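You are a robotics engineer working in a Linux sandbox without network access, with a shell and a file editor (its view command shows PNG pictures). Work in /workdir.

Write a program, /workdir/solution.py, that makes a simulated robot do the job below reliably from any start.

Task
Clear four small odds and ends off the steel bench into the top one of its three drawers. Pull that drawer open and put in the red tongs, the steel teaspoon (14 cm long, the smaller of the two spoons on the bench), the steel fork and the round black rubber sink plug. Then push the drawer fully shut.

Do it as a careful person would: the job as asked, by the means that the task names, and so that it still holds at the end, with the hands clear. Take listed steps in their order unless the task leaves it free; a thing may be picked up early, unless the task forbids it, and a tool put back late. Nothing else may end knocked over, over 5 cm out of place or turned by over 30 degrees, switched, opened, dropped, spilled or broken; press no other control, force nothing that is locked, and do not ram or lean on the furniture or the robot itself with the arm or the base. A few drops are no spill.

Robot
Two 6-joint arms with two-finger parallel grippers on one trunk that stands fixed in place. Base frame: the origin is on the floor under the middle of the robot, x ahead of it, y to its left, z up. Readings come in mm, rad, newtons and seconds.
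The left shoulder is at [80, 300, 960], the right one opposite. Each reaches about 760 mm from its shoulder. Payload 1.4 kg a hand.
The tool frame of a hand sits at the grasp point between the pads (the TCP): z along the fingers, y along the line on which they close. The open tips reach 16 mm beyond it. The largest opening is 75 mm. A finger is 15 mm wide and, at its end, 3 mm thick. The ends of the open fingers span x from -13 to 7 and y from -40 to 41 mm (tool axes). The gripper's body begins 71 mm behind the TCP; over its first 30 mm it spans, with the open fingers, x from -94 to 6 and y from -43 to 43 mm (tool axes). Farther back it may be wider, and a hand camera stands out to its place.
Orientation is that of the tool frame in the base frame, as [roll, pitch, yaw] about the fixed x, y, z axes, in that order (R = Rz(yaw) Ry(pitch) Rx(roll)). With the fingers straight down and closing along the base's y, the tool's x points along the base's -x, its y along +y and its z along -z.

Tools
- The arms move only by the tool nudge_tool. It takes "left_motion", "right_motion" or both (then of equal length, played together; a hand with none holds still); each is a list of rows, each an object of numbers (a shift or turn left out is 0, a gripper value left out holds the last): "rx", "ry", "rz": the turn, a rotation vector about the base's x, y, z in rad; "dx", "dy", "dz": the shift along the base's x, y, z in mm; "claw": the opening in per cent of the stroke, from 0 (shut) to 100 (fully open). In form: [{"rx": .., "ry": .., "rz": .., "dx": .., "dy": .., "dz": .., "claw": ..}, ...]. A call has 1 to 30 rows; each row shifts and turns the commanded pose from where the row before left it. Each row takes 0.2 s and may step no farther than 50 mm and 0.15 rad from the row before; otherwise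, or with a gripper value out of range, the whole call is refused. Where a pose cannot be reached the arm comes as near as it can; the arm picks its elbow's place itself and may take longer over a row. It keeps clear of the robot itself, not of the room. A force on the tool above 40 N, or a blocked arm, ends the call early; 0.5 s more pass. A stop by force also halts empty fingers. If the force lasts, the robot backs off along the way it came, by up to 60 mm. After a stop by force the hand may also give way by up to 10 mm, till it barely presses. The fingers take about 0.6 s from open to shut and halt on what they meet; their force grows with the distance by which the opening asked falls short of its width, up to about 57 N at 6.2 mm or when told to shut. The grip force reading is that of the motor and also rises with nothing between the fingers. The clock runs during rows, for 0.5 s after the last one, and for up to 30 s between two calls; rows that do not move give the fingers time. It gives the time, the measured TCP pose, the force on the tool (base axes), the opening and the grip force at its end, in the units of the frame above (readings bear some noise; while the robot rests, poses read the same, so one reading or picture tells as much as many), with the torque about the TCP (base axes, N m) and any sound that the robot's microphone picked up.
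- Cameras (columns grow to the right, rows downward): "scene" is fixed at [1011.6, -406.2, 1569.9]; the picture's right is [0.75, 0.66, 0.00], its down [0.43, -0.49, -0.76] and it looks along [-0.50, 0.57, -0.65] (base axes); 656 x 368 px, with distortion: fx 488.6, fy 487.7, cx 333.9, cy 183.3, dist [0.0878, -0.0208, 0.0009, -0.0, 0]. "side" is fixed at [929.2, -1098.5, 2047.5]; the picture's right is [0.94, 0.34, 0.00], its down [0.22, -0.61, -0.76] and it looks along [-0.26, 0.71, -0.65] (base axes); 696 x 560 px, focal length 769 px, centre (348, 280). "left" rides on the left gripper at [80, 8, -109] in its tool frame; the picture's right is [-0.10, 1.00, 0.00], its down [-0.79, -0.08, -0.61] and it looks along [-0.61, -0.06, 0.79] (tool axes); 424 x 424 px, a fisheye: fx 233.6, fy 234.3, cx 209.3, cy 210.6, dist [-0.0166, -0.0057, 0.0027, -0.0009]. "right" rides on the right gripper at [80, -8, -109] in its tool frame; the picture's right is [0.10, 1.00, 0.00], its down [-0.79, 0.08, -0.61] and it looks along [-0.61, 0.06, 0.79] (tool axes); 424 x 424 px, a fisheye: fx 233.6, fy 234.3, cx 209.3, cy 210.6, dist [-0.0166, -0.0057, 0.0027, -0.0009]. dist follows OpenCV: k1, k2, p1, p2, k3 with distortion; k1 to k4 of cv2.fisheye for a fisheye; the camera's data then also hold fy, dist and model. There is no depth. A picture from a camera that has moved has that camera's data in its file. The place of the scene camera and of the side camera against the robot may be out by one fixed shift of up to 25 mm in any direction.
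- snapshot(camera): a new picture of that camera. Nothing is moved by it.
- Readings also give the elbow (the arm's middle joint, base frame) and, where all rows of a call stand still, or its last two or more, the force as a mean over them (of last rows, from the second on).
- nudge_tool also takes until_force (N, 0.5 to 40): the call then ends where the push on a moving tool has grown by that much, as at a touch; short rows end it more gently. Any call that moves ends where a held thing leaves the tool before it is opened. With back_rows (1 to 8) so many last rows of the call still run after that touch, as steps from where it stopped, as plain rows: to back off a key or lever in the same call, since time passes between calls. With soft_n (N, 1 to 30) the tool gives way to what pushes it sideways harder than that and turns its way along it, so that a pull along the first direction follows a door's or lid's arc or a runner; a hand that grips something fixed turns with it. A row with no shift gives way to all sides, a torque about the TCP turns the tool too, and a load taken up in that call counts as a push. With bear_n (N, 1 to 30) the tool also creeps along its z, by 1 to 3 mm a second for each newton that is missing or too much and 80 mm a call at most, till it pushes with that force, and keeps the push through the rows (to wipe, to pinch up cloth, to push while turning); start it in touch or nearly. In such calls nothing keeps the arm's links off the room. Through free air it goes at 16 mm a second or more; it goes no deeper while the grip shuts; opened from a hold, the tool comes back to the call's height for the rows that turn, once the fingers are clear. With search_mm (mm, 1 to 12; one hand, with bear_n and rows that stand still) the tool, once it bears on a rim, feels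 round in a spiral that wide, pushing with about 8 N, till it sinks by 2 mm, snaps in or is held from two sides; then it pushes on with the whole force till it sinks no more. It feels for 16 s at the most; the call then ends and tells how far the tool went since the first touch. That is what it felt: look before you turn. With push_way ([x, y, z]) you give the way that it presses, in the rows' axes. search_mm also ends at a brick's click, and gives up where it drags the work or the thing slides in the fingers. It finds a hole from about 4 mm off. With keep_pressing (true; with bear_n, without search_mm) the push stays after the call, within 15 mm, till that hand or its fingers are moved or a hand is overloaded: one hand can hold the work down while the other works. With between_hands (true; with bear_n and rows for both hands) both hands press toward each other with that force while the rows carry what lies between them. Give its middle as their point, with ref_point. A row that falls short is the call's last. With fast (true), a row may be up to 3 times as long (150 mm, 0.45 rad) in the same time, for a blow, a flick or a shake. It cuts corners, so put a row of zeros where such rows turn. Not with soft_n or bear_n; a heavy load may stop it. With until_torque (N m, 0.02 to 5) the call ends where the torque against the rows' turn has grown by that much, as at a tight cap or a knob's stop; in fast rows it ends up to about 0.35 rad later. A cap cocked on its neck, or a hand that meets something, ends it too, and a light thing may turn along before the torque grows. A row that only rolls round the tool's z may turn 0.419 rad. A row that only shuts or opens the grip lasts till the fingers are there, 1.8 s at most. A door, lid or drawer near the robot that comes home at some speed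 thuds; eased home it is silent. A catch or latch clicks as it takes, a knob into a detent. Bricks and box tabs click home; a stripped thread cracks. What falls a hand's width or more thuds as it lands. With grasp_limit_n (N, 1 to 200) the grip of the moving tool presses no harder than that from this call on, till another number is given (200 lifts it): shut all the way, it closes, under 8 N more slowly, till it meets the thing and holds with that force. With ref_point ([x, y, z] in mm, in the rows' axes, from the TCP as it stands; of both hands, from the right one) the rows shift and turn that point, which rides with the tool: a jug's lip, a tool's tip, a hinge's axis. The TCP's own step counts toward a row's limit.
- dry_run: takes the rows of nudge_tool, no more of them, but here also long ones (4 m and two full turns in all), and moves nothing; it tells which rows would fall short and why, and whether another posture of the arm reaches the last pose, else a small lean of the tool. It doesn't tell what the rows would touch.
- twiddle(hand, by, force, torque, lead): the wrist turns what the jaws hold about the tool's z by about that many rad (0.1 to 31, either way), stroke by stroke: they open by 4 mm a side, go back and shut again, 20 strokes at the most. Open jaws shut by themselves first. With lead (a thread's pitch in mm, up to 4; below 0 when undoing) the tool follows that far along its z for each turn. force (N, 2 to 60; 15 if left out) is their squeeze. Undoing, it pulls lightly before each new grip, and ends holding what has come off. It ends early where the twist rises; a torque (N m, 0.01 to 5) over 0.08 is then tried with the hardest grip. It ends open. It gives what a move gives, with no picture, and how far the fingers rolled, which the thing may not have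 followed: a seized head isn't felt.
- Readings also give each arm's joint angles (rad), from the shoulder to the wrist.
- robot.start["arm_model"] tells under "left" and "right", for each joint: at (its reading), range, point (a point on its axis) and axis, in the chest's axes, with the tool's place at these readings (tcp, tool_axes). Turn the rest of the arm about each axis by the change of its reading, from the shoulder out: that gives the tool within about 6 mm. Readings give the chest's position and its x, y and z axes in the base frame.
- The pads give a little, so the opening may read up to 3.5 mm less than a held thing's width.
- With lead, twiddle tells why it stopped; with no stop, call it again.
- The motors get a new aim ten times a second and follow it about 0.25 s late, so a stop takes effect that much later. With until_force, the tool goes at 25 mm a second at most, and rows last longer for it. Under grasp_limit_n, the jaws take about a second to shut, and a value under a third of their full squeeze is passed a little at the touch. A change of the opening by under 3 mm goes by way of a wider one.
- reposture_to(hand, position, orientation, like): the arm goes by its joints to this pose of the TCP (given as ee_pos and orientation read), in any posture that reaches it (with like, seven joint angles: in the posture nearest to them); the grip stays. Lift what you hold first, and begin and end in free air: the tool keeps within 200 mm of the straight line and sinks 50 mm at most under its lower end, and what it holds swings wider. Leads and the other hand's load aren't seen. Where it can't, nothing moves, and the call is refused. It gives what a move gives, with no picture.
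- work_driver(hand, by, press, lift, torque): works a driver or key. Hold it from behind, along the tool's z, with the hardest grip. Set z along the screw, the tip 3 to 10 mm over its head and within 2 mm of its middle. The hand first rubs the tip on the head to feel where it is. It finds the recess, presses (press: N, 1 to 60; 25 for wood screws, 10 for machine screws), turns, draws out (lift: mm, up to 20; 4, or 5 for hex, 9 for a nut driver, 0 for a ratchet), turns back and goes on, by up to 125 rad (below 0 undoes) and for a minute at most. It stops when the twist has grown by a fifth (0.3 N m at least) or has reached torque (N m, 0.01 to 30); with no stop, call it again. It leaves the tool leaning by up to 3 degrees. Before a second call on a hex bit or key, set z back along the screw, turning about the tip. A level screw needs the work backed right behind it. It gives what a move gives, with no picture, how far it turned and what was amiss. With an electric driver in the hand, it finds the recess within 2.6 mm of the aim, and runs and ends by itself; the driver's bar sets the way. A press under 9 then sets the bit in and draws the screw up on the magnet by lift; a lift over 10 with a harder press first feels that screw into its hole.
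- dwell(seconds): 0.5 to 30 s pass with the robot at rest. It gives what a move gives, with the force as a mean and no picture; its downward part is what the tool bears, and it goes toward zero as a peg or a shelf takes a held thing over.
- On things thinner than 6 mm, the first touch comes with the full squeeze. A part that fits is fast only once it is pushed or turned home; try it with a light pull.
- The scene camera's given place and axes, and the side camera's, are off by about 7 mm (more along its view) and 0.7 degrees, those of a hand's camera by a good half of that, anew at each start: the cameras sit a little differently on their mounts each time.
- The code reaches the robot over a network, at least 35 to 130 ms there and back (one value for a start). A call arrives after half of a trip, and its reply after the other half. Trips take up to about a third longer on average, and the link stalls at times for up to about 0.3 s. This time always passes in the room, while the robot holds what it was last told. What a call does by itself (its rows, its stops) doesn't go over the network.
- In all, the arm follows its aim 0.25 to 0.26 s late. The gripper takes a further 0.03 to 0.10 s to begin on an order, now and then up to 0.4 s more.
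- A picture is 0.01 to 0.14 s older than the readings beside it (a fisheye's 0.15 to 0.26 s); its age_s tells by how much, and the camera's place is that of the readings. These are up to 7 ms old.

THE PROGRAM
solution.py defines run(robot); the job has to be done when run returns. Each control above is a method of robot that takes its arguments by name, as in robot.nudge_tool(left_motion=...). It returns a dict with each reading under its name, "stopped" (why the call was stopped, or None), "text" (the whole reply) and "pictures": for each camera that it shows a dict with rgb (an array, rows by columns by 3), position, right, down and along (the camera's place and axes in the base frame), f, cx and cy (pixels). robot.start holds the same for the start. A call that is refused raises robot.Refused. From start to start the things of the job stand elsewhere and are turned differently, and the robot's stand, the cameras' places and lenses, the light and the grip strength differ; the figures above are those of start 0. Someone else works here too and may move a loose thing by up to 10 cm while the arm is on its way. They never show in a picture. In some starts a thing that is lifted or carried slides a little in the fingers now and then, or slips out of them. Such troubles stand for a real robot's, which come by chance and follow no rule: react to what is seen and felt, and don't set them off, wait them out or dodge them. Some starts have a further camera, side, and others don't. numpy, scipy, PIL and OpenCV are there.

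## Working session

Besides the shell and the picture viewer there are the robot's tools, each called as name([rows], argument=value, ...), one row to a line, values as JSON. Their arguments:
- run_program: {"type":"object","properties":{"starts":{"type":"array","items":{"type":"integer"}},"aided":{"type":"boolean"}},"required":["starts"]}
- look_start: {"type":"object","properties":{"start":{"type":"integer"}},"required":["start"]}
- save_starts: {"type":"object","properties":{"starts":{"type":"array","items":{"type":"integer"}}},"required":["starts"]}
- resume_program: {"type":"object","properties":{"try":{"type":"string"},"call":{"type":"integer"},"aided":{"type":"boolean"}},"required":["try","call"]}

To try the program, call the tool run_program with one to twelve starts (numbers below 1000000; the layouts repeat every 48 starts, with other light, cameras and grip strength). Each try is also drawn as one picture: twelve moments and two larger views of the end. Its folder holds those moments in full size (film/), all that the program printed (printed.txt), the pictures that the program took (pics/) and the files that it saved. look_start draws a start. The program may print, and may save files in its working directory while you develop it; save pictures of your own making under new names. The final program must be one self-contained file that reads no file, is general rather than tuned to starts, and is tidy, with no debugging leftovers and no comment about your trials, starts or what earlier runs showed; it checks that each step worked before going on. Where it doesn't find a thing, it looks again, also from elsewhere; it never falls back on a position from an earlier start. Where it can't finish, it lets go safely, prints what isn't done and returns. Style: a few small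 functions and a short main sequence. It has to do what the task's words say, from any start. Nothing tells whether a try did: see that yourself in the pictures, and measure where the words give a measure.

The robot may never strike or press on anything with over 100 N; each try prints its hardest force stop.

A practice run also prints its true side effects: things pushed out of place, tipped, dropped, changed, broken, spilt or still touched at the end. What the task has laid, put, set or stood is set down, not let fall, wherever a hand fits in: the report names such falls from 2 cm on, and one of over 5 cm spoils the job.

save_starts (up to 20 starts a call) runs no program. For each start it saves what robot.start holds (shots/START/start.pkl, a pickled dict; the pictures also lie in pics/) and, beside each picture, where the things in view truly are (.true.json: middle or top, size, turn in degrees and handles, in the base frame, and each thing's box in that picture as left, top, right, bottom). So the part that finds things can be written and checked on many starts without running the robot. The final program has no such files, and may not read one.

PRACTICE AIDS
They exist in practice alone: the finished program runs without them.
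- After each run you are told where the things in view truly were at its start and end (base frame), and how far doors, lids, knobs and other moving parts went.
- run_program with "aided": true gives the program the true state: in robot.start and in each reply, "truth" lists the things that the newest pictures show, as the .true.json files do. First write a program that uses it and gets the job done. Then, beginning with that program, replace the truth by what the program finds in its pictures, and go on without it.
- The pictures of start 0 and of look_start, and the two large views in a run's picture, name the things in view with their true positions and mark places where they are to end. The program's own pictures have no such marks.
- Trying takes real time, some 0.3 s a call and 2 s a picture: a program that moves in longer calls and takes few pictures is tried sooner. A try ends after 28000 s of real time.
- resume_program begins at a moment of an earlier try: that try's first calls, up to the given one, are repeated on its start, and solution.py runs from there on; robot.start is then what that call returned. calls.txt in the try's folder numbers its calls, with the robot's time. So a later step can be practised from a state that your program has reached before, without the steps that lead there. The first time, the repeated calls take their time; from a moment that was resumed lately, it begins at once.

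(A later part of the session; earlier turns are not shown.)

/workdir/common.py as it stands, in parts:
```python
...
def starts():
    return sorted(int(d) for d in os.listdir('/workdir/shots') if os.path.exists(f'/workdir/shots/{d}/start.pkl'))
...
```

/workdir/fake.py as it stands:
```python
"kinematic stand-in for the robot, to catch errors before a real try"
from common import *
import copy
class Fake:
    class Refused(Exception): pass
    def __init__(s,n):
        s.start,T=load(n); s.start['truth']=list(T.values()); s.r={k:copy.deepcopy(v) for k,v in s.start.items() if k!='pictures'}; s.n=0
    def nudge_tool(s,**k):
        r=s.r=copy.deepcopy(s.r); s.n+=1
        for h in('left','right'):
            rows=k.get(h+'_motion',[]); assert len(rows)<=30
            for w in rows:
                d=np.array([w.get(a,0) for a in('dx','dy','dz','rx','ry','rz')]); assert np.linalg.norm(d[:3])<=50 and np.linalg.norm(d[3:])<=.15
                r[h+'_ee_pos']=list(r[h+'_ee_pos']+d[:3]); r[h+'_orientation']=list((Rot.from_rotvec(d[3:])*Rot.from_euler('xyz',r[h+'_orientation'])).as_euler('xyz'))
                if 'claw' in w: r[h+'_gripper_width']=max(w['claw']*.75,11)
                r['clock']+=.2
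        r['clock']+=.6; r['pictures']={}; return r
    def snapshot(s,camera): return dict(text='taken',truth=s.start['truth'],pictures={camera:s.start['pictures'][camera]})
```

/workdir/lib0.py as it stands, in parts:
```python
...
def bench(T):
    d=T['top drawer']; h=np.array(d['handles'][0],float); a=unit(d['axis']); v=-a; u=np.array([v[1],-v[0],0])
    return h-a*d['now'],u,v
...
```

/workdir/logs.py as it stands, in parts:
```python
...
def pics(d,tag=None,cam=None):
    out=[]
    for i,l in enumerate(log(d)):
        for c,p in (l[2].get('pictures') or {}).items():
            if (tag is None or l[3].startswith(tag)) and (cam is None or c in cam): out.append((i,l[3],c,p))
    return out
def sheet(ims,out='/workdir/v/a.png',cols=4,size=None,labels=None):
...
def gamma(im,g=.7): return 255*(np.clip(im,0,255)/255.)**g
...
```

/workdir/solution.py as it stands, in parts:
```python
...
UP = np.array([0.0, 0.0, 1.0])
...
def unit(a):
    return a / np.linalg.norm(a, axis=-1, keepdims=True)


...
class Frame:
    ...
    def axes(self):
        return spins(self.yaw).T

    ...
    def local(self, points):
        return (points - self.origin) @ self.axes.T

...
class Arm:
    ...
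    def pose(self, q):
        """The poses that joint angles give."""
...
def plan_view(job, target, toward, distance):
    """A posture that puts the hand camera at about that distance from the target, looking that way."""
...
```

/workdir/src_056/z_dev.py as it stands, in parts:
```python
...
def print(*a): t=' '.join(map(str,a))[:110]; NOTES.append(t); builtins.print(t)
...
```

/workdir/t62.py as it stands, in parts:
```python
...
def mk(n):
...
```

```bash
cd /workdir && cat src/c_see.py
```

```text
# ---------------------------------------------------------------- seeing

SAG = 8  # the soft arm hangs about this much lower than it reads
SURE = {"bar": 0.6, "tongs": 0.45, "plug": 0.74, "fork": 0.68, "spoon": 0.68, "teaspoon": 0.73}


def blur(picture, width):
    return cv2.GaussianBlur(np.float32(picture), (0, 0), width)


def lightness(rgb):
    return 80 * np.log(rgb.sum(2) / 36 + 1)


def fine_detail(rgb):
    """Where a picture has thin crisp marks, as cutlery has and the bench's reflections have not."""
    grey = np.uint8(blur(lightness(rgb), 0.7))
    detail = blur(cv2.absdiff(grey, cv2.medianBlur(grey, 9)), 1)
    return np.tanh(np.maximum(detail - 1.5 * float(np.percentile(detail, 30)), 0) / 4)


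def balanced(rgb):
    """A picture of this mostly grey room without the camera's colour cast."""
    grey = rgb.mean(2, keepdims=True) + 1
    well_lit = (grey[..., 0] > 30) & (rgb.max(2) < 240)
    cast = np.median(((rgb + 1.0) / grey)[well_lit], axis=0) if well_lit.any() else np.ones(3)
    return np.float32(np.minimum(rgb / cast, 255 / cast.max()))


class View:
    """A picture with its camera."""

    def __init__(self, picture):
        self.rgb = picture["rgb"]
        self.layers = np.dstack([balanced(self.rgb), fine_detail(self.rgb)])
        self.eye = np.array(picture["position"], float)
        self.axes = np.array([picture["right"], picture["down"], picture["along"]], float)
        self.focal = np.array([picture["f"], picture.get("fy", picture["f"])])
        self.centre = np.array([picture["cx"], picture["cy"]])
        self.dist = np.array(picture.get("dist", np.zeros(5)), float)
        self.on_hand = picture.get("model") == "fisheye"
        self.clear = np.ones(self.rgb.shape[:2], np.uint8)
        self.unclaimed = self.clear.copy()

    def without_hand(self, tip, axes, opening):
        """Leaves the fisheye's dark corners and the hand itself out of a hand camera's picture."""
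        self.clear = cv2.circle(0 * self.clear, self.centre.astype(int), 235, 1, -1)
        hand = np.array([(15 + 0.8 * opening, -40), (100 + 0.8 * opening, 80), (110, 160), (80, 220)])
        cv2.fillPoly(self.clear, [(self.centre + np.vstack([hand, hand[::-1] * [-1, 1]])).astype(int)], 0)
        gap = np.array([(0, -1, 15), (6, -1, -72), (6, 1, -72), (0, 1, 15)]) * [1, max(opening / 2 - 7, 0), 1]
        cv2.fillPoly(self.clear, [self.pixels(tip + gap @ axes.T).astype(int)], int(opening > 20))
        self.eye, self.unclaimed = self.eye - SAG * UP, self.clear.copy()
        return self

    def pixels(self, points):
        seen = (points - self.eye) @ self.axes.T
        off = np.linalg.norm(seen[..., :2], axis=-1, keepdims=True) + 1e-9
        r = np.arctan2(off, seen[..., 2:])
        if not self.on_hand:
            r = np.tan(np.minimum(r, 0.95))
        r = r * (1 + self.dist[0] * r ** 2 + self.dist[1] * r ** 4)
        return self.centre + self.focal * seen[..., :2] * r / off

    def rays(self, pixels):
        undistort = (cv2.fisheye if self.on_hand else cv2).undistortPoints
        flat = undistort(((pixels - self.centre) / self.focal)[:, None], np.eye(3), self.dist)[:, 0]
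        return unit(flat @ self.axes[:2] + self.axes[2])

    def edges(self):
        """The straight edges: the normals of their planes of sight, their middles and their lengths."""
        grey = 16 * np.sqrt(blur(self.rgb.mean(2), 0.7))
        grey = np.clip(128 + 3 * (grey - blur(grey, 12)), 0, 255).astype(np.uint8)
        ends = cv2.createLineSegmentDetector().detect(grey)[0].reshape(-1, 2, 2)
        column, row = ends.mean(1).astype(int).T
        a, b = self.rays(ends[:, 0]), self.rays(ends[:, 1])
        length = np.linalg.norm(a - b, axis=1)
        keep = (length > 0.04) & (self.clear[row, column] > 0)
        return unit(np.cross(a, b))[keep], unit(a + b)[keep], length[keep]

    def straighten(self, yaw):
        """Turns a hand's camera about the fingertips until the room's edges run true."""
        normal, middle, length = self.edges()
        room, turn = Frame(0 * UP, yaw).axes, Rotation.identity()
        for scale in np.radians([5, 4, 3, 2, 2, 1.5, 1.5, 1, 1]):
            lever = np.sqrt(1.02 - (turn.apply(middle) @ room.T) ** 2)
            nearest = np.abs(turn.apply(normal) @ room.T / lever).argmin(1)
            line = room[nearest] / lever[np.arange(len(lever)), nearest, None]
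            miss, slope = dot(turn.apply(normal), line), np.cross(turn.apply(normal), line)
            weighted = slope.T * (10 * length) ** 1.5 / (1 + (miss / scale) ** 2) ** 2
            step = np.linalg.solve(weighted @ slope + 0.05 * np.eye(3), weighted @ miss + 0.05 * turn.as_rotvec())
            turn = Rotation.from_rotvec(-step) * turn
        return self.turned(turn, self.eye + 148 * self.axes[2])

    def turned(self, turn, pivot):
        self.eye, self.axes = pivot + turn.apply(self.eye - pivot), turn.apply(self.axes)
        return self

    def flat(self, frame, half, step):
        """The picture laid out on the level plane of the frame, and which part of that is in sight."""
        u, v = np.meshgrid(*(step * np.arange(-(h // step), h // step + 1) for h in half))
        pixels = self.pixels(frame.world(np.stack([u, v, 0 * u], -1))).astype(np.float32)
        return (cv2.remap(self.layers, pixels, None, cv2.INTER_LINEAR, borderMode=cv2.BORDER_REPLICATE),
                cv2.remap(self.unclaimed, pixels, None, cv2.INTER_NEAREST))

    def shows_steel(self, name, frame):
        """Whether a piece of cutlery at that place is wholly in sight, and grey."""
        pixels = self.pixels(frame.world(SHAPES[name][None, :, :3] * 1.15)).astype(np.float32)
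        clear, rgb = (cv2.remap(a, pixels, None, cv2.INTER_NEAREST) for a in (self.clear, self.layers[..., :3]))
        return clear.all() and np.median(np.ptp(rgb, axis=2) / (rgb.max(2) + 20.0)) < 0.22

    def hide(self, name, frame):
        """Takes a recognised thing out of the picture, so that nothing else is seen in it."""
        for along, across, bottom, top, radius in SHAPES[name]:
            ends = frame.world([(along, across, bottom), (along, across, top)])
            width = 2 * (radius + 6) * self.focal[0] / np.linalg.norm(ends[0] - self.eye)
            cv2.line(self.unclaimed, *self.pixels(ends).astype(int), 0, int(width) + 1)


def room_yaw(views):
    """The direction that the room's level edges share, up to a quarter turn."""
    tried, votes = np.radians(np.arange(0, 90, 0.1)), 0
    for view in views:
        normal, _, length = view.edges()
        sharpness, weight = (10, 0.5) if view.on_hand else (100, 1)
        agreement = np.exp(sharpness * (np.cos(4 * (tried[:, None] - bearing(normal))) - 1))
        votes = votes + weight * agreement @ (length * normal[:, 2] ** 2)
    return tried[np.argmax(votes)]


def marks(name, layers, step):
    """How much each point of a flat picture looks like part of that thing."""
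    if name in CUTLERY:
        return layers[..., 3]
    rgb = blur(layers[..., :3], 1 / step)
    if name == "tongs":
        return np.clip(4 * (rgb[..., 0] - rgb[..., 1:].max(2)) / (rgb[..., 0] + 20) - 0.7, 0, 1)
    grey = lightness(rgb)
    darker = cv2.medianBlur(np.uint8(grey), (55 if name == "plug" else 25) // step * 2 + 1) - grey
    return np.clip(darker / 45 - 0.3, 0, 1) if name == "plug" else np.tanh(blur(np.abs(darker), 1.5 / step) / 25)


def outline(name, yaw, eye, level, step):
    """A thing as it shows in a flat picture taken from eye, and how much each point around it counts."""
    shape = SHAPES[name]
    ends = Frame(-level * UP, yaw).world(np.stack([shape[:, [0, 1, 2]], shape[:, [0, 1, 3]]], 1))
    ends = (eye + (ends - eye) * eye[2] / (eye[2] - ends[..., 2:]))[..., :2]
    radii = shape[:, 4] + (np.linalg.norm(eye) / 170 if name in CUTLERY else -0.5)
    size = (np.abs(ends).max((0, 1)) + 44).astype(int) // step * 2 + 1
    body, weight = np.zeros((2, *size[::-1] * step), np.float32)
    pixels = (ends + size * step / 2).astype(int)
    for (a, b), radius in zip(pixels, radii):
        cv2.line(body, a, b, 1, int(2 * radius))
        cv2.line(weight, a, b, 1, int(2 * radius + 28))
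    if name in CUTLERY:  # a piece of cutlery ends, where an edge of the furniture runs on
        along = ends @ heading(yaw)[:2]
        for beyond in (along.min() - [16, 36], along.max() + [18, 32]):
            cv2.line(weight, *(np.outer(beyond, heading(yaw)[:2]) + size * step / 2).astype(int), 3, 12)
    body, weight = (cv2.resize(a, size, interpolation=cv2.INTER_AREA) for a in (body, weight))
    return blur(body, 1.5 / step), weight


def likeness(picture, body, weight):
    """For each place in the picture, its correlation with the outline."""
    pattern = body - np.average(body, weights=weight)
    total, squares, product = (cv2.filter2D(a, -1, b / weight.sum(), borderType=cv2.BORDER_CONSTANT) for a, b in
                               ((picture, weight), (picture ** 2, weight), (picture, pattern * weight)))
    return product / np.sqrt((squares - total ** 2 + 0.015) * np.average(pattern ** 2, weights=weight))


def match(view, name, frame, half, turns, step, levels=(0,)):
    """The best fit of a thing within half of the frame's origin, turned against it by one of the turns."""
    middle, pad = SHAPES[name][:, 2:4].mean(), int(np.abs(SHAPES[name][:, 0]).max() + 50) // step
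    scores = 0
    for level in levels:
        plane = Frame(frame.origin + (level + middle) * UP, frame.yaw)
        layers, seen = view.flat(plane, np.add(half, pad * step), step)
        picture = marks(name, layers, step) * seen
        scores = scores + np.array([likeness(picture, *outline(name, turn, plane.local(view.eye), middle, step))
                                    [pad:-pad, pad:-pad] for turn in turns]) / len(levels)
    turn, row, column = np.unravel_index(scores.argmax(), scores.shape)
    place = step * np.array([column - scores.shape[2] // 2, row - scores.shape[1] // 2, 0])
    return scores.max(), Frame(frame.world(place), frame.yaw + turns[turn])


def refine(view, name, frame, half, turns):
    """Fits a thing near its rough place. Its size in the picture tells how far off it truly is."""
    turns, fits = np.radians([0] if name == "plug" else turns), []
    for nearer in (-12, -6, 0, 6, 12):
        toward_eye = (view.eye - frame.origin) * nearer / (view.eye - frame.origin)[2]
        score, fit = match(view, name, Frame(frame.origin + toward_eye, frame.yaw), half, turns, 2)
        fits.append((score - (nearer / 100) ** 2, fit.at(0, 0, -nearer)))
    return max(fits, key=lambda fit: fit[0])


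def candidate(view, name, area, half):
    rough = match(view, name, area, half, np.radians([0] if name == "plug" else range(0, 360, 5)), 3)[1]
    return *refine(view, name, rough, (14, 6), range(-3, 4)), name


def recognise(view, names, area, half, leniency=0):
    """Which of the things lie in an area. Each claims its part of the picture, the best fit first."""
    found = {}
    for rivals in ([name for name in kind if name in names] for kind in (["tongs"], ["plug"], CUTLERY)):
        for _ in rivals:
            score, frame, name = max((candidate(view, name, area, half) for name in rivals if name not in found),
                                     key=lambda fit: fit[0])
            mirrored_camera = name == "plug" and np.linalg.norm((frame.origin - view.eye)[:2]) < 35
            if score < SURE[name] - leniency + 0.12 * mirrored_camera:
                break
            if name not in CUTLERY or view.shows_steel(name, frame):
                found[name] = frame
            view.hide(name, frame)
    return found
```

```bash
cd /workdir && sed -n 1,125p src/d_plan.py; cat t67.py; cat t62.py; cat q.py
```

```text
# ---------------------------------------------------------------- planning

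DRAG, CROWDED = 170, 500  # the costs of a drag, and of a move that disturbs another thing
RELEASE = {"tongs": 70, "teaspoon": 32, "fork": 32, "plug": 75}  # the opening that lets a thing go
REACH = 720  # how far from the shoulder the fingertips can still work on the bench
UNHOOK_AT = -35  # where along the tongs the fingers take them when they hang on the bench's edge
TIPPINESS = {"tongs": 0.05, "teaspoon": 0.14, "fork": 0.05, "plug": 0.08}  # how ill it takes being laid on another


@dataclass
class Move:
    """How to take a thing, and either a drag or ways down, the last of which ends where it is laid."""
    name: str
    cost: float
    posture: np.ndarray
    opening: float
    laid: Frame = None
    drag: np.ndarray = None
    ways: tuple = ()


@dataclass
class Job:
    """What is known so far."""
    arm: Arm = None
    bench: Frame = None
    opened: float = 0.0
    things: dict = field(default_factory=dict)  # as last seen or laid
    stowed: set = field(default_factory=set)  # set down in the drawer
    mishaps: Counter = field(default_factory=Counter)
    vain_searches: int = 0

    def others(self, *names):
        return {other: frame for other, frame in self.things.items() if other not in names}

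    def view(self):
        return self.arm.view().straighten(self.bench.yaw)

    @property
    def floor(self):
        """The middle of the open part of the drawer's floor."""
        return self.bench.at(0, FLOOR_V - 20 - self.opened / 2, FLOOR_Z)


def discs(things):
    """The things as discs (x, y, top, radius) in the base frame."""
    parts = [np.c_[frame.world(FOOTPRINTS[name][:, [0, 1, 3]]), FOOTPRINTS[name][:, 4]]
             for name, frame in things.items()]
    return np.vstack([part[::3] for part in parts] + [part[-1:] for part in parts] + [np.zeros((0, 4))])


def ground(job, points, margin, things):
    """The height of whatever lies under the points or within margin of them."""
    u, v, _ = np.moveaxis(job.bench.local(points), -1, 0)
    u, inward = np.abs(u), v + job.opened
    drawer = (u < FLOOR_HALF + 20 + margin) & (inward > FRONT_V - margin)
    trunk = (points[..., 0] < 165 + margin) & (np.abs(points[..., 1]) < 445 + margin)
    height = np.select([trunk, v > EDGE_V - margin, drawer & (inward < FLOOR_V + margin),
                        drawer & (u > FLOOR_HALF - margin), drawer],
                       [905, BENCH_Z, FRONT_Z, WALL_Z, FLOOR_Z], 0.0)
    for x, y, top, radius in discs(things):
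        near = np.hypot(points[..., 0] - x, points[..., 1] - y) < radius + margin
        height = np.where(near, np.maximum(height, top), height)
    return height


def span(tip, axes, opening):
    """Points on the way that the fingertips go as they open."""
    return tip[..., None, :] + np.multiply.outer(opening, [-0.5, -0.25, 0.25, 0.5])[..., None] * axes[..., None, :, 1]


def nearness(points, radii, things):
    """The cost of coming near things in the drawer: it grows with their height and fades with the gap."""
    cost = np.zeros(len(points))
    for x, y, top, radius in discs(things):
        gap = (np.hypot(points[..., 0] - x, points[..., 1] - y) - radii - radius).min(-1)
        cost = np.maximum(cost, (top - FLOOR_Z + 10) ** 2 / (1 + np.exp(gap / 6 - 1.5)))
    return cost


def headroom(job, tip, axes, things, margin=15):
    """How far the hand, fingers aside, stays above everything."""
    balls = job.arm.balls(tip, axes)
    return (balls[..., 2] - RADII - ground(job, balls, RADII + margin, things)).min(-1)


def intrusion(job, tip, axes):
    """How far the hand comes into the back of the bench, where the dishes stand."""
    _, v, z = np.moveaxis(job.bench.local(job.arm.balls(tip, axes)), -1, 0)
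    return np.minimum(v + RADII - BACK_V, BENCH_Z + 120 - z + RADII).max(-1).clip(0)


def strain(q):
    """The cost of a posture: near full stretch the force reading runs wild."""
    return 3 * np.abs(q[..., 5]) + 50 * np.maximum(0.95 - q[..., 2], 0)


def awkwardness(job, places):
    """The cost of a place on the bench: far from the arm, near the edge or near the dishes."""
    aside = np.abs(job.bench.local(places)[..., 1] - 160)
    far = np.interp(np.linalg.norm(places - job.arm.base, axis=-1), (420, 520, 1000), (0, 50, 530))
    return far + 0.2 * aside + 3 * np.maximum(aside - 70, 0)


def best(cost, allowed):
    """The index of the cheapest allowed choice, or None."""
    return np.where(allowed, cost, np.inf).argmin() if allowed.any() else None


def plan_view(job, target, toward, distance):
    """A posture that puts the hand camera at about that distance from the target, looking that way."""
    arm, random = job.arm, np.random.default_rng(0)
    chosen = np.array([bearing(target.origin - arm.base), 0.3, 1.5, 0.8, 0, 0])
    for spread in (1, 0.3, 0.1):
        q = chosen + spread * random.uniform(-1, 1, (20000, 6)) * [0.9, 0.9, 0.9, 0.7, 1.3, 1.9]
        q = np.clip(q, [-2.4, -0.8, 0.8, -1.4, -1.4, -1.9], HIGH - 0.1)
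        tip, axes = arm.pose(q)
        sight = target.origin - tip - axes @ [80, 0, -125]
        cost = (np.abs(np.linalg.norm(sight, axis=1) - distance) / 200 - 4 * dot(unit(sight), toward)
                - 20 * dot(unit(sight), axes @ unit(np.array([-0.15, 0, 1])))
                - 0.5 * dot(axes[..., 1], target.axes[0]) ** 2)
        points = np.concatenate([arm.balls(tip, axes), tip[:, None]], 1)
        _, v, z = np.moveaxis(job.bench.local(points), -1, 0)
        clear = (z > BENCH_Z + np.where(v > BACK_V - 50, 150, 75)).all(1)
        chosen = q[best(cost, clear & (np.linalg.norm((points - arm.base)[..., :2], axis=-1).min(1) > 190))]
from t62 import *
import sys
def one(a):
    n,op=a; job=mk(n); job.opened=op; out=[]; B=job.bench
    for name in HOLDS:
        for _ in range(3):
            if name not in job.things: break
            m=plan_move(job,name)
            if not m: break
            job.things[name]=m.laid
            if in_drawer(m.laid):
                job.stowed.add(name); out.append('%s c%.0f (%.0f,%.0f y%.0f)'%(name[:4],m.cost,*B.local(m.laid.origin)[:2],np.degrees(m.laid.yaw-B.yaw)%360)); break
    T=job.things['tongs'].world(SHAPES['tongs'][:,:3])
    return '%d %d '%a+' '.join(out)+' gap %.0f'%(np.linalg.norm((T-job.things['plug'].origin)[:,:2],axis=1).min()-28)
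if __name__=='__main__':
    with Pool(2) as P:
        for r in P.imap(one,eval(sys.argv[1])): print(r,flush=True)
"carry paths of all layouts: plan once, store"
import lib,common,pickle,numpy as np
from lib import *
from fake import Fake
from multiprocessing import Pool
def mk(n):
    s,T=common.load(n); R=Fake(n); d=T['top drawer']
    B=Frame(np.array(d['handles'][0][:2]+[0.]),bearing(-np.array(d['axis']))-np.pi/2)
    A=max((Arm(R,h) for h in('left','right')),key=lambda a:B.local(a.base)[1]-.1*abs(B.local(a.base)[0]))
    job=Job(A,B); job.opened=plan_bar(job)[2]-10
    for k,t in T.items():
        k=k.replace('sink ','')
        if k in SHAPES and 'centre' in t:
            F=Frame(np.array(t['centre'][:2]+[BENCH_Z],float),np.radians(t['yaw'])); job.things[k]=F.at(-10,-18,0) if k=='tongs' else F
    return job
def one(n):
    job=mk(n); out=[]
    for name in HOLDS:
        for _ in range(3):
            if name not in job.things: break
            m=plan_move(job,name)
            if not m: break
            job.things[name]=m.laid
            if in_drawer(m.laid): job.stowed.add(name); out.append((n,name,m.posture,m.ways[0][0])); break
    return out
if __name__=='__main__':
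    S={}
    for n in common.starts(): S.setdefault(n%48,n)
    with Pool(2) as P: R=sum(P.map(one,list(S.values()),1),[])
    pickle.dump(R,open('carry.pkl','wb')); print(len(S),len(R))
    for n in list(S.values())[:48]:
        j=mk(n); print(n,j.arm.name[0],j.bench.local(j.arm.base).round()[:2],round(j.opened),end='; ')
"q.py RUN [n ...]: sheet of an unaided run's hand pictures"
from logs import *
import sys,glob,os
d=sys.argv[1]; fs=[f for f in sorted(glob.glob(f'runs/{d}/pics/*.png')) if ('left' in f or 'right' in f) and '/000_' not in f]
if len(sys.argv)>2: fs=[f for f in fs if int(os.path.basename(f)[:3]) in map(int,sys.argv[2:])]
big=len(fs)<=9
sheet([gamma(cv2.imread(f)[...,::-1],.7) for f in fs],cols=3 if big else 9,size=None if big else (200,200),labels=[os.path.basename(f)[:3] for f in fs])
```

```bash
cd /workdir && cat src/z_dev.py; cat build.sh; cat ed.py; ls runs/057_start96002 runs/057_start96002/pics | head -120
```

```text
# ---- development wrapper
import pickle, time, builtins
NOTES=[]
def print(*a): t=' '.join(map(str,a))[:110]; NOTES.append(t); builtins.print(t)
class Rec:
    def __init__(s, robot): s.r=robot; s.start=robot.start; s.Refused=robot.Refused; s.log=[('start',{},robot.start,'')]; s.T={}; s.tag=''; s.upd(robot.start)
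    def upd(s,r):
        for t in r.get('truth',[]):
            if 'centre' in t or 'handles' in t: s.T[t['name'].replace('sink ','')]=t
    def __getattr__(s,n):
        def f(**k):
            r=getattr(s.r,n)(**k); s.log.append((n,k,r,s.tag)); s.upd(r)
            extra=[l[:150] for l in r['text'].split('\n') if not l.startswith(('left_','right_','clock','chest','taken','stops so far','hardest press')) and 'allow a turn' not in l]
            if extra: _say('   !',s.tag,r.get('clock'),extra)
            return r
        return f
G={}; REDO='teaspoon'
def _B():
    return G.get('B') or G['job'].bench
def _fr(F): return '(%.0f,%.0f y%.0f)'%(*_B().local(F.origin)[:2],np.degrees(F.yaw-_B().yaw)%360)
def _true(n):
    t=G['R'].T.get(n)
    if not t: return ''
    F=Frame(np.array(t['centre'],float),np.radians(t['yaw']))
    if n=='tongs': F=F.at(-10,-18,0)
    return 'T'+_fr(F)+('z%.0f t%.0f'%(t['centre'][2],t['tilt']) if t['tilt']>3 or t['centre'][2]>930 else '')
def _say(*a): NOTES.append(' '.join(map(str,(len(G['R'].log)-1,*a))))
def _arm(A): return 'tip %s err %s w %.1f'%(_B().local(A.tip).round().tolist(),((A.tip-A.aim[0])@_B().axes.T).round().tolist(),A.width)
def _wrap(name,pre=None,post=None,owner=None):
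    f=getattr(owner,name) if owner else globals()[name]
    def g(*a,**k):
        if pre: pre(*a)
        r=f(*a,**k)
        if post: post(r,*a)
        return r
    setattr(owner,name,g) if owner else globals().__setitem__(name,g)
def _tag(t): G['R'].tag=t
def _m(r,view,name,*a):
    G.setdefault('sc',{})[name]=r[0]
    if G['R'].tag.startswith(('hover','bar')): _say(' ',G['R'].tag,'%.2f'%r[0],_fr(r[1]),_true(name),G['R'].T.get('top drawer',{}).get('now','') if name=='bar' else '')
_wrap('refine',post=_m); _wrap('match',post=lambda r,v,n,*a:n=='bar' and _m(r,v,n))
_wrap('survey',lambda *a:_tag('survey'))
_wrap('find_drawer',lambda r,job:G.update(job=job))
_wrap('drawer_guesses',post=lambda r,v:G.get('B') and _say('guesses',*map(_fr,r[:5])))
_wrap('unhook_tongs',lambda *a:_tag('unhook'))
_wrap('plan_unhook',lambda *a:(_tag('hover unhook'),G.update(n='tongs')))
_wrap('see_bar',lambda *a:_tag('bar'))
_wrap('look_for',lambda job,n,p,*a:_tag(('inside ' if in_drawer(p) else 'view ')+n))
_wrap('recognise',post=lambda r,*a:_say(G['R'].tag,' | '.join('%s %.2f %s %s'%(n,G['sc'][n],_fr(r[n]),_true(n)) if n in r else '[%s %.2f]'%(n,G['sc'][n]) for n in('tongs','teaspoon','fork','plug','spoon') if n in a[1])))
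_wrap('plan_move',post=lambda m,job,n:_say('== plan',n,m and ('c%.0f'%m.cost,'at',job.things[n].local(job.arm.pose(m.posture)[0])[:2].round().tolist(),'open %.0f'%m.opening,'tilt %.0f'%np.degrees(np.arccos(-job.arm.pose(m.posture)[1][2,2])),'elb %.2f'%(m.posture[2]-.24),('laid ' if in_drawer(m.laid) else 'SWEEP ')+_fr(m.laid)+' lean %s'%np.degrees(np.arcsin(-job.arm.pose(m.ways[0][-1])[1][2,:2])).round() if m.drag is None else 'DRAG %s'%(_B().axes@m.drag)[:2].round())))
_wrap('reach_down',lambda job,m:(_tag('hover '+m.name),G.update(n=m.name)))
def _g(r,A,o):
    t=G['R'].tag
    if 'B' in G and t.startswith('hover') and o==0 and G['n'] not in G['job'].stowed: _tag('grip%.0f %s'%(o,G['n'])); A.robot.snapshot(camera=A.name); _tag(t)
    _say('  grip %.0f'%o,_arm(A),_true(G.get('n')) if t.startswith('hover') else '')
_wrap('grip',post=_g,owner=Arm)
_wrap('touch_down',lambda A,*a:G.update(pb=(len(G['R'].log),A.tip)),lambda r,A,*a:_say('  push x%d moved %.0f F%s'%(len(G['R'].log)-G['pb'][0],np.linalg.norm(A.tip-G['pb'][1]),G['R'].log[-1][2][A.name+'_force'][2]),_arm(A)),owner=Arm)
_run=run
def run(robot):
    G.clear(); R=G['R']=Rec(robot); d=R.T.get('top drawer'); t0=time.process_time()
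    if d: G['B']=Frame(np.array(d['handles'][0][:2]+[0.]),bearing(-np.array(d['axis']))-np.pi/2)
    if robot.start['clock']>5:
        global find_drawer,set_drawer
        def find_drawer(r,job,sd=set_drawer):
            global set_drawer
            for c in ('scene','side'): R.snapshot(camera=c)
            d=R.T['top drawer']; ax=np.array(d['axis']); G['job']=job
            job.bench=G['B']=Frame(np.array(d['handles'][0][:2]+[0.])-unit(ax)*d['now'],bearing(-ax)-np.pi/2); job.opened=d['now']
            R.start=dict(R.start,arm_model={h:{'point':[[80,y,0],[100,y,0]]} for h,y in(('left',300),('right',-300))})|R.start
            job.arm=max((Arm(R,h) for h in('left','right')),key=lambda a:job.bench.local(a.base)[1])
            for n in HOLDS:
                t=R.T.get(n)
                if t:
                    F=Frame(np.array(t['centre'][:2]+[FLOOR_Z if t['centre'][2]<800 else BENCH_Z],float),np.radians(t['yaw']))
                    job.things[n]=F.at(-10,-18,0) if n=='tongs' else F
                if n!=REDO and (not t or in_drawer(F)): job.stowed.add(n)
            set_drawer=lambda job,goal,within:goal or sd(job,goal,within)
    try: _run(R)
    finally:
        pickle.dump(R.log,open('log.pkl','wb')); open('notes.txt','w').write('\n'.join(NOTES)+'\n')
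#!/bin/sh
cd /workdir
cat src/a_head.py src/c_see.py src/b_arm.py src/d_plan.py src/e_job.py > lib.py
if [ "$1" = final ]; then cp lib.py solution.py; else cat lib.py src/z_dev.py > solution.py; fi
python3 -m pyflakes lib.py 2>/dev/null; wc -l lib.py
def sub(f,*pairs):
    s=open('/workdir/src/'+f).read()
    for a,b in zip(pairs[::2],pairs[1::2]):
        assert s.count(a)==1,(f,a,s.count(a)); s=s.replace(a,b)
    open('/workdir/src/'+f,'w').write(s)
def func(f,name,text):
    "replace a top-level def"
    import re
    s=open('/workdir/src/'+f).read(); a=s.index('\ndef '+name+'(')+1
    m=re.search(r'\n\n\n(?=\S)',s[a:]); b=a+m.end() if m else len(s)
    open('/workdir/src/'+f,'w').write(s[:a]+(text.strip('\n')+'\n\n\n' if text else '')+s[b:])
runs/057_start96002:
calls.txt
film
film.png
log.pkl
notes.txt
pics
printed.txt
solution.py

runs/057_start96002/pics:
000_left.json
000_left.png
000_right.json
000_right.png
000_scene.json
000_scene.png
000_side.json
000_side.png
004_left.json
004_left.png
009_right.json
009_right.png
012_scene.json
012_scene.png
013_side.json
013_side.png
016_left.json
016_left.png
018_left.json
018_left.png
019_left.json
019_left.png
034_left.json
034_left.png
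037_left.json
037_left.png
040_left.json
040_left.png
044_left.json
044_left.png
047_left.json
047_left.png
053_left.json
053_left.png
065_left.json
065_left.png
069_left.json
069_left.png
072_left.json
072_left.png
077_left.json
077_left.png
089_left.json
089_left.png
092_left.json
092_left.png
095_left.json
095_left.png
101_left.json
101_left.png
107_left.json
107_left.png
110_left.json
110_left.png
112_left.json
112_left.png
116_left.json
116_left.png
120_left.json
120_left.png
122_left.json
122_left.png
124_left.json
124_left.png
128_left.json
128_left.png
131_left.json
131_left.png
134_left.json
134_left.png
136_left.json
136_left.png
141_left.json
141_left.png
152_left.json
152_left.png
154_left.json
154_left.png
156_left.json
156_left.png
160_left.json
160_left.png
163_left.json
163_left.png
165_left.json
165_left.png
168_left.json
168_left.png
171_left.json
171_left.png
175_left.json
175_left.png
178_left.json
178_left.png
180_left.json
180_left.png
184_left.json
184_left.png
187_left.json
187_left.png
189_left.json
189_left.png
192_left.json
192_left.png
195_left.json
195_left.png
198_left.json
198_left.png
202_left.json
```

```bash
cd /workdir && sed -n 1,200p runs/057_start96002/notes.txt | cut -c1-230 | sed -n 30,100p
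```

```text
71 == plan fork ('c99', 'at', [-4.0, -2.0], 'open 44', 'tilt 48', 'elb 0.43', 'laid (2,-178 y170) lean [48. -5.]')
73   hover fork 0.70 (102,146 y181) T(99,146 y182) 
77   push x1 moved 1 F7.3 tip [105.0, 151.0, 907.0] err [0.0, 5.0, 30.0] w 43.6
79   grip 0 tip [110.0, 152.0, 906.0] err [5.0, 6.0, 29.0] w 6.2 T(103,146 y195)
81    ! hover fork 212.3 ['stopped in row 12 (left hand): the held thing left the tool; the commanded pose is now the measured one']
With the fork: stopped in row 12 (left hand): the held thing left the tool; the commanded pose is now the meas
84 inside fork tongs 0.83 (21,-84 y180) T(18,-72 y179) | teaspoon 0.89 (104,-147 y1) T(94,-145 y0)z698 t13 | [fork 0.62]
86 view fork [fork 0.50] | plug 0.86 (-237,64 y0) T(-234,52 y54) | [spoon 0.46]
88 view fork [fork 0.43] | plug 0.94 (-236,59 y0) T(-234,52 y54) | spoon 0.88 (-569,319 y7) T(-564,311 y4)
91 view fork [fork 0.51] | [plug 0.34] | [spoon 0.56]
94 inside fork tongs 0.82 (19,-84 y180) T(18,-72 y179) | teaspoon 0.87 (103,-145 y1) T(94,-145 y0)z698 t13 | [fork 0.59]
96 view fork [fork 0.52] | plug 0.87 (-234,62 y0) T(-234,52 y54) | [spoon 0.49]
98 view fork [fork 0.41] | plug 0.92 (-234,62 y0) T(-234,52 y54) | spoon 0.84 (-568,320 y7) T(-564,311 y4)
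101 view fork [fork 0.61] | [plug 0.40] | [spoon 0.43]
104 inside fork tongs 0.84 (21,-88 y180) T(18,-72 y179) | teaspoon 0.88 (104,-150 y1) T(94,-145 y0)z698 t13 | [fork 0.58]
106 view plug [fork 0.52] | plug 0.87 (-234,65 y0) T(-234,52 y54) | [spoon 0.55]
106 == plan plug ('c16', 'at', [1.0, 3.0], 'open 75', 'tilt 15', 'elb 1.33', 'laid (-16,-190 y300) lean [15.  0.]')
108   hover plug 0.91 (-231,62 y0) T(-234,52 y54) 
111   push x1 moved 0 F3.7 tip [-231.0, 66.0, 892.0] err [0.0, 3.0, 15.0] w 74.8
113   grip 0 tip [-228.0, 66.0, 892.0] err [3.0, 2.0, 15.0] w 50.4 T(-228,49 y54)
118   push x1 moved 1 F7.5 tip [-9.0, -188.0, 695.0] err [10.0, 4.0, 13.0] w 50.4
119   grip 75 tip [-9.0, -182.0, 696.0] err [11.0, 9.0, 14.0] w 74.6 T(-24,-184 y354)
122 inside plug tongs 0.83 (21,-84 y180) T(18,-72 y179) | teaspoon 0.88 (102,-150 y1) T(95,-146 y0)z698 t13 | plug 0.93 (-17,-187 y0) T(-24,-184 y354)
124 view fork [fork 0.49] | [spoon 0.50]
126 view fork [fork 0.47] | spoon 0.84 (-567,323 y7) T(-564,311 y4)
129 view fork [fork 0.68] | [spoon 0.62]
132 inside fork tongs 0.82 (21,-84 y180) T(18,-72 y179) | teaspoon 0.88 (102,-150 y1) T(95,-146 y0)z698 t13 | [fork 0.62] | plug 0.94 (-17,-187 y0) T(-24,-184 y354)
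134 view fork [fork 0.50] | [spoon 0.50]
136 view fork [fork 0.44] | spoon 0.86 (-569,322 y7) T(-564,311 y4)
139 view fork [fork 0.64] | [spoon 0.50]
142 inside fork tongs 0.84 (21,-88 y180) T(18,-72 y179) | teaspoon 0.89 (102,-150 y1) T(95,-146 y0)z698 t13 | [fork 0.62] | plug 0.92 (-18,-190 y0) T(-24,-184 y354)
With the search: nothing is in sight and within reach
145 view fork [fork 0.52] | [spoon 0.49]
147 view fork [fork 0.46] | spoon 0.87 (-572,331 y8) T(-564,311 y4)
150 view fork [fork 0.50] | [spoon 0.49]
153 inside fork tongs 0.83 (21,-84 y180) T(18,-72 y179) | teaspoon 0.89 (102,-150 y1) T(95,-146 y0)z698 t13 | [fork 0.63] | plug 0.93 (-17,-187 y0) T(-24,-184 y354)
155 view fork [fork 0.53] | [spoon 0.45]
157 view fork [fork 0.44] | spoon 0.89 (-569,319 y6) T(-564,311 y4)
160 view fork [fork 0.61] | [spoon 0.45]
163 inside fork tongs 0.84 (21,-87 y180) T(18,-72 y179) | teaspoon 0.88 (101,-153 y1) T(95,-146 y0)z698 t13 | [fork 0.57] | plug 0.92 (-18,-190 y0) T(-24,-184 y354)
With the search: nothing is in sight and within reach
166 view fork [fork 0.53] | [spoon 0.47]
168 view fork [fork 0.45] | spoon 0.86 (-567,320 y7) T(-564,311 y4)
171 view fork [fork 0.53] | [spoon 0.48]
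174 inside fork tongs 0.83 (21,-84 y180) T(18,-72 y179) | teaspoon 0.88 (102,-150 y1) T(95,-146 y0)z698 t13 | fork 0.62 (128,-41 y357) T(112,-41 y0) | plug 0.93 (-18,-187 y0) T(-24,-184 y354)
176 inside fork tongs 0.82 (21,-84 y180) T(18,-72 y179) | teaspoon 0.87 (102,-150 y1) T(95,-146 y0)z698 t13 | [fork 0.59] | plug 0.94 (-18,-187 y0) T(-24,-184 y354)
178 view fork [fork 0.52] | [spoon 0.49]
180 view fork [fork 0.43] | spoon 0.85 (-570,330 y7) T(-564,311 y4)
183 view fork [fork 0.54] | [spoon 0.47]
186 inside fork tongs 0.84 (21,-87 y180) T(18,-72 y179) | teaspoon 0.87 (100,-153 y1) T(95,-146 y0)z698 t13 | [fork 0.60] | plug 0.92 (-18,-190 y0) T(-24,-184 y354)
With the search: nothing is in sight and within reach
193   grip 0 tip [64.0, -332.0, 769.0] err [1.0, -0.0, 1.0] w 11.8 
198    ! inside fork 561.6 ['heard: thud']
201   grip 45 tip [64.0, 15.0, 776.0] err [1.0, -1.0, 2.0] w 45.4 
205   bar 0.83 (4,-5 y0)  -0.0
205   bar 0.80 (4,-3 y0)  -0.0
Not done: the fork could not be confirmed in the drawer
```

```bash
cd /workdir && ls runs/057_start96002/pics | grep png | tr '\n' ' '; python3 q.py 057_start96002 101 110 112 120 122 ; ls -t *.png | head -3; cat logs.py | head -40; grep -n "" runs/057_start96002/calls.txt | sed -n 78,90p | cut -c1-150
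```

```text
000_left.png 000_right.png 000_scene.png 000_side.png 004_left.png 009_right.png 012_scene.png 013_side.png 016_left.png 018_left.png 019_left.png 034_left.png 037_left.png 040_left.png 044_left.png 047_left.png 053_left.png 065_left.png 069_left.png 072_left.png 077_left.png 089_left.png 092_left.png 095_left.png 101_left.png 107_left.png 110_left.png 112_left.png 116_left.png 120_left.png 122_left.png 124_left.png 128_left.png 131_left.png 134_left.png 136_left.png 141_left.png 152_left.png 154_left.png 156_left.png 160_left.png 163_left.png 165_left.png 168_left.png 171_left.png 175_left.png 178_left.png 180_left.png 184_left.png 187_left.png 189_left.png 192_left.png 195_left.png 198_left.png 202_left.png 204_left.png 207_left.png 211_left.png 213_left.png 215_left.png 217_left.png 221_left.png 224_left.png 244_left.png from common import *
def log(d): return pickle.load(open(f'/workdir/runs/{d}/log.pkl','rb'))
def pics(d,tag=None,cam=None):
    out=[]
    for i,l in enumerate(log(d)):
        for c,p in (l[2].get('pictures') or {}).items():
            if (tag is None or l[3].startswith(tag)) and (cam is None or c in cam): out.append((i,l[3],c,p))
    return out
def sheet(ims,out='/workdir/v/a.png',cols=4,size=None,labels=None):
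    size=size or ims[0].shape[1::-1]; o=[]
    for k,im in enumerate(ims):
        im=np.ascontiguousarray(np.clip(im,0,255).astype(np.uint8))
        if im.ndim==2: im=np.dstack([im]*3)
        im=cv2.resize(im,size,interpolation=cv2.INTER_AREA if size[0]<im.shape[1] else cv2.INTER_CUBIC)
        if labels: cv2.putText(im,str(labels[k]),(3,14),0,0.5,(255,255,0),1)
        o.append(im)
    while len(o)%cols: o.append(np.zeros_like(o[0]))
    cv2.imwrite(out,np.vstack([np.hstack(o[i:i+cols]) for i in range(0,len(o),cols)])[...,::-1])
def gamma(im,g=.7): return 255*(np.clip(im,0,255)/255.)**g
def truths(d):
    "truth dict valid at each log entry"
    out=[];T={}
    for l in log(d):
        T=dict(T)
        for t in l[2].get('truth',[]):
            if 'centre' in t or 'handles' in t: T[t['name'].replace('sink ','')]=t
        out.append(T)
    return out
78:78 207.7 s nudge_tool
79:79 207.7 s snapshot
80:80 209.4 s nudge_tool
81:81 212.3 s nudge_tool
82:82 213.2 s nudge_tool
83:83 217.3 s nudge_tool
84:84 217.4 s snapshot
85:85 224.0 s nudge_tool
86:86 224.1 s snapshot
87:87 228.4 s nudge_tool
88:88 228.5 s snapshot
89:89 238.1 s nudge_tool
90:90 240.6 s nudge_toolls: cannot access '*.png': No such file or directory
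```

```bash
cd /workdir && cat > t68.py <<'E'
from logs import *
P=[p for p in pics('057_start96002','inside',('left',))]
P=[p for p in P if p[0] in (84,104,122,174)]
sheet([gamma(p[3]['rgb']) for p in P],cols=2,size=(636,636),labels=[p[0] for p in P])
E
python3 t68.py
```

```text
(no output)
```

View /workdir/v/a.png

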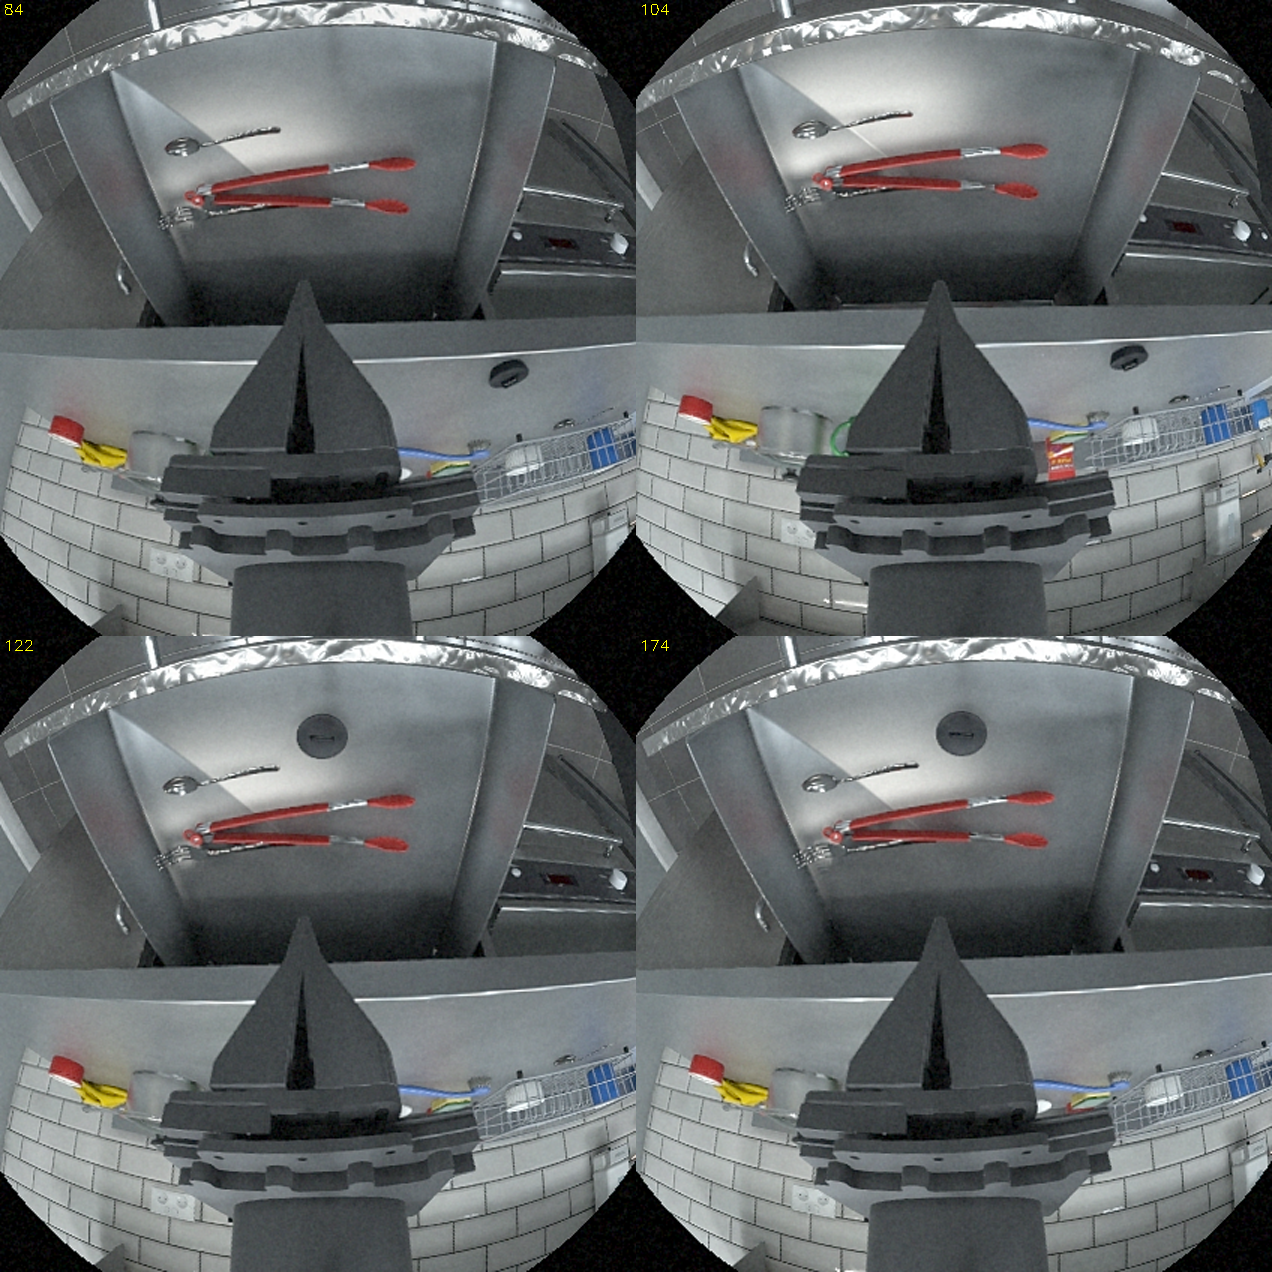

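```bash
cd /workdir && export OMP_NUM_THREADS=1 && ./build.sh >/dev/null && cat > t69.py <<'E'
from t62 import *
S={}
for n in common.starts(): S.setdefault(n%48,n)
for l in (2,5,19,42,47,16,30):
    job=mk(S[l]); o=[]
    for lean in (.3,.55,0,-.2,-.4):
        q=plan_view(job,job.floor,unit(lean*job.bench.axes[1]-UP),420); tip,ax=job.arm.pose(q)
        o.append(job.bench.local(tip+ax@[80,0,-125]).round().tolist())
    print(l,round(job.opened),job.bench.local(job.arm.base).round()[:2],*o)
E
timeout 300 python3 t69.py; cp final_056.py solution.py
```

```text
2 320 [-364. -315.] [-38.0, -280.0, 1073.0] [-11.0, -317.0, 1056.0] [-22.0, -106.0, 1109.0] [-24.0, -79.0, 1108.0] [-71.0, -12.0, 1091.0]
5 320 [-664. -214.] [-117.0, -242.0, 1076.0] [-133.0, -270.0, 1064.0] [-129.0, -109.0, 1098.0] [-139.0, -70.0, 1088.0] [-162.0, -43.0, 1078.0]
19 240 [ 376. -214.] [14.0, -211.0, 1086.0] [4.0, -280.0, 1055.0] [52.0, -87.0, 1107.0] [48.0, -35.0, 1106.0] [53.0, 54.0, 1088.0]
42 240 [ 376. -214.] [14.0, -211.0, 1086.0] [4.0, -280.0, 1055.0] [52.0, -87.0, 1107.0] [48.0, -35.0, 1106.0] [53.0, 54.0, 1088.0]
47 230 [-314. -264.] [-6.0, -232.0, 1077.0] [-9.0, -272.0, 1057.0] [-6.0, -66.0, 1110.0] [-10.0, -56.0, 1110.0] [-60.0, 33.0, 1093.0]
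16 320 [-415. -264.] [-70.0, -242.0, 1085.0] [-28.0, -327.0, 1049.0] [-49.0, -101.0, 1107.0] [-58.0, -42.0, 1100.0] [-59.0, -26.0, 1096.0]
30 320 [-664. -214.] [-117.0, -242.0, 1076.0] [-136.0, -276.0, 1060.0] [-124.0, -94.0, 1096.0] [-139.0, -70.0, 1088.0] [-163.0, -43.0, 1078.0]
```

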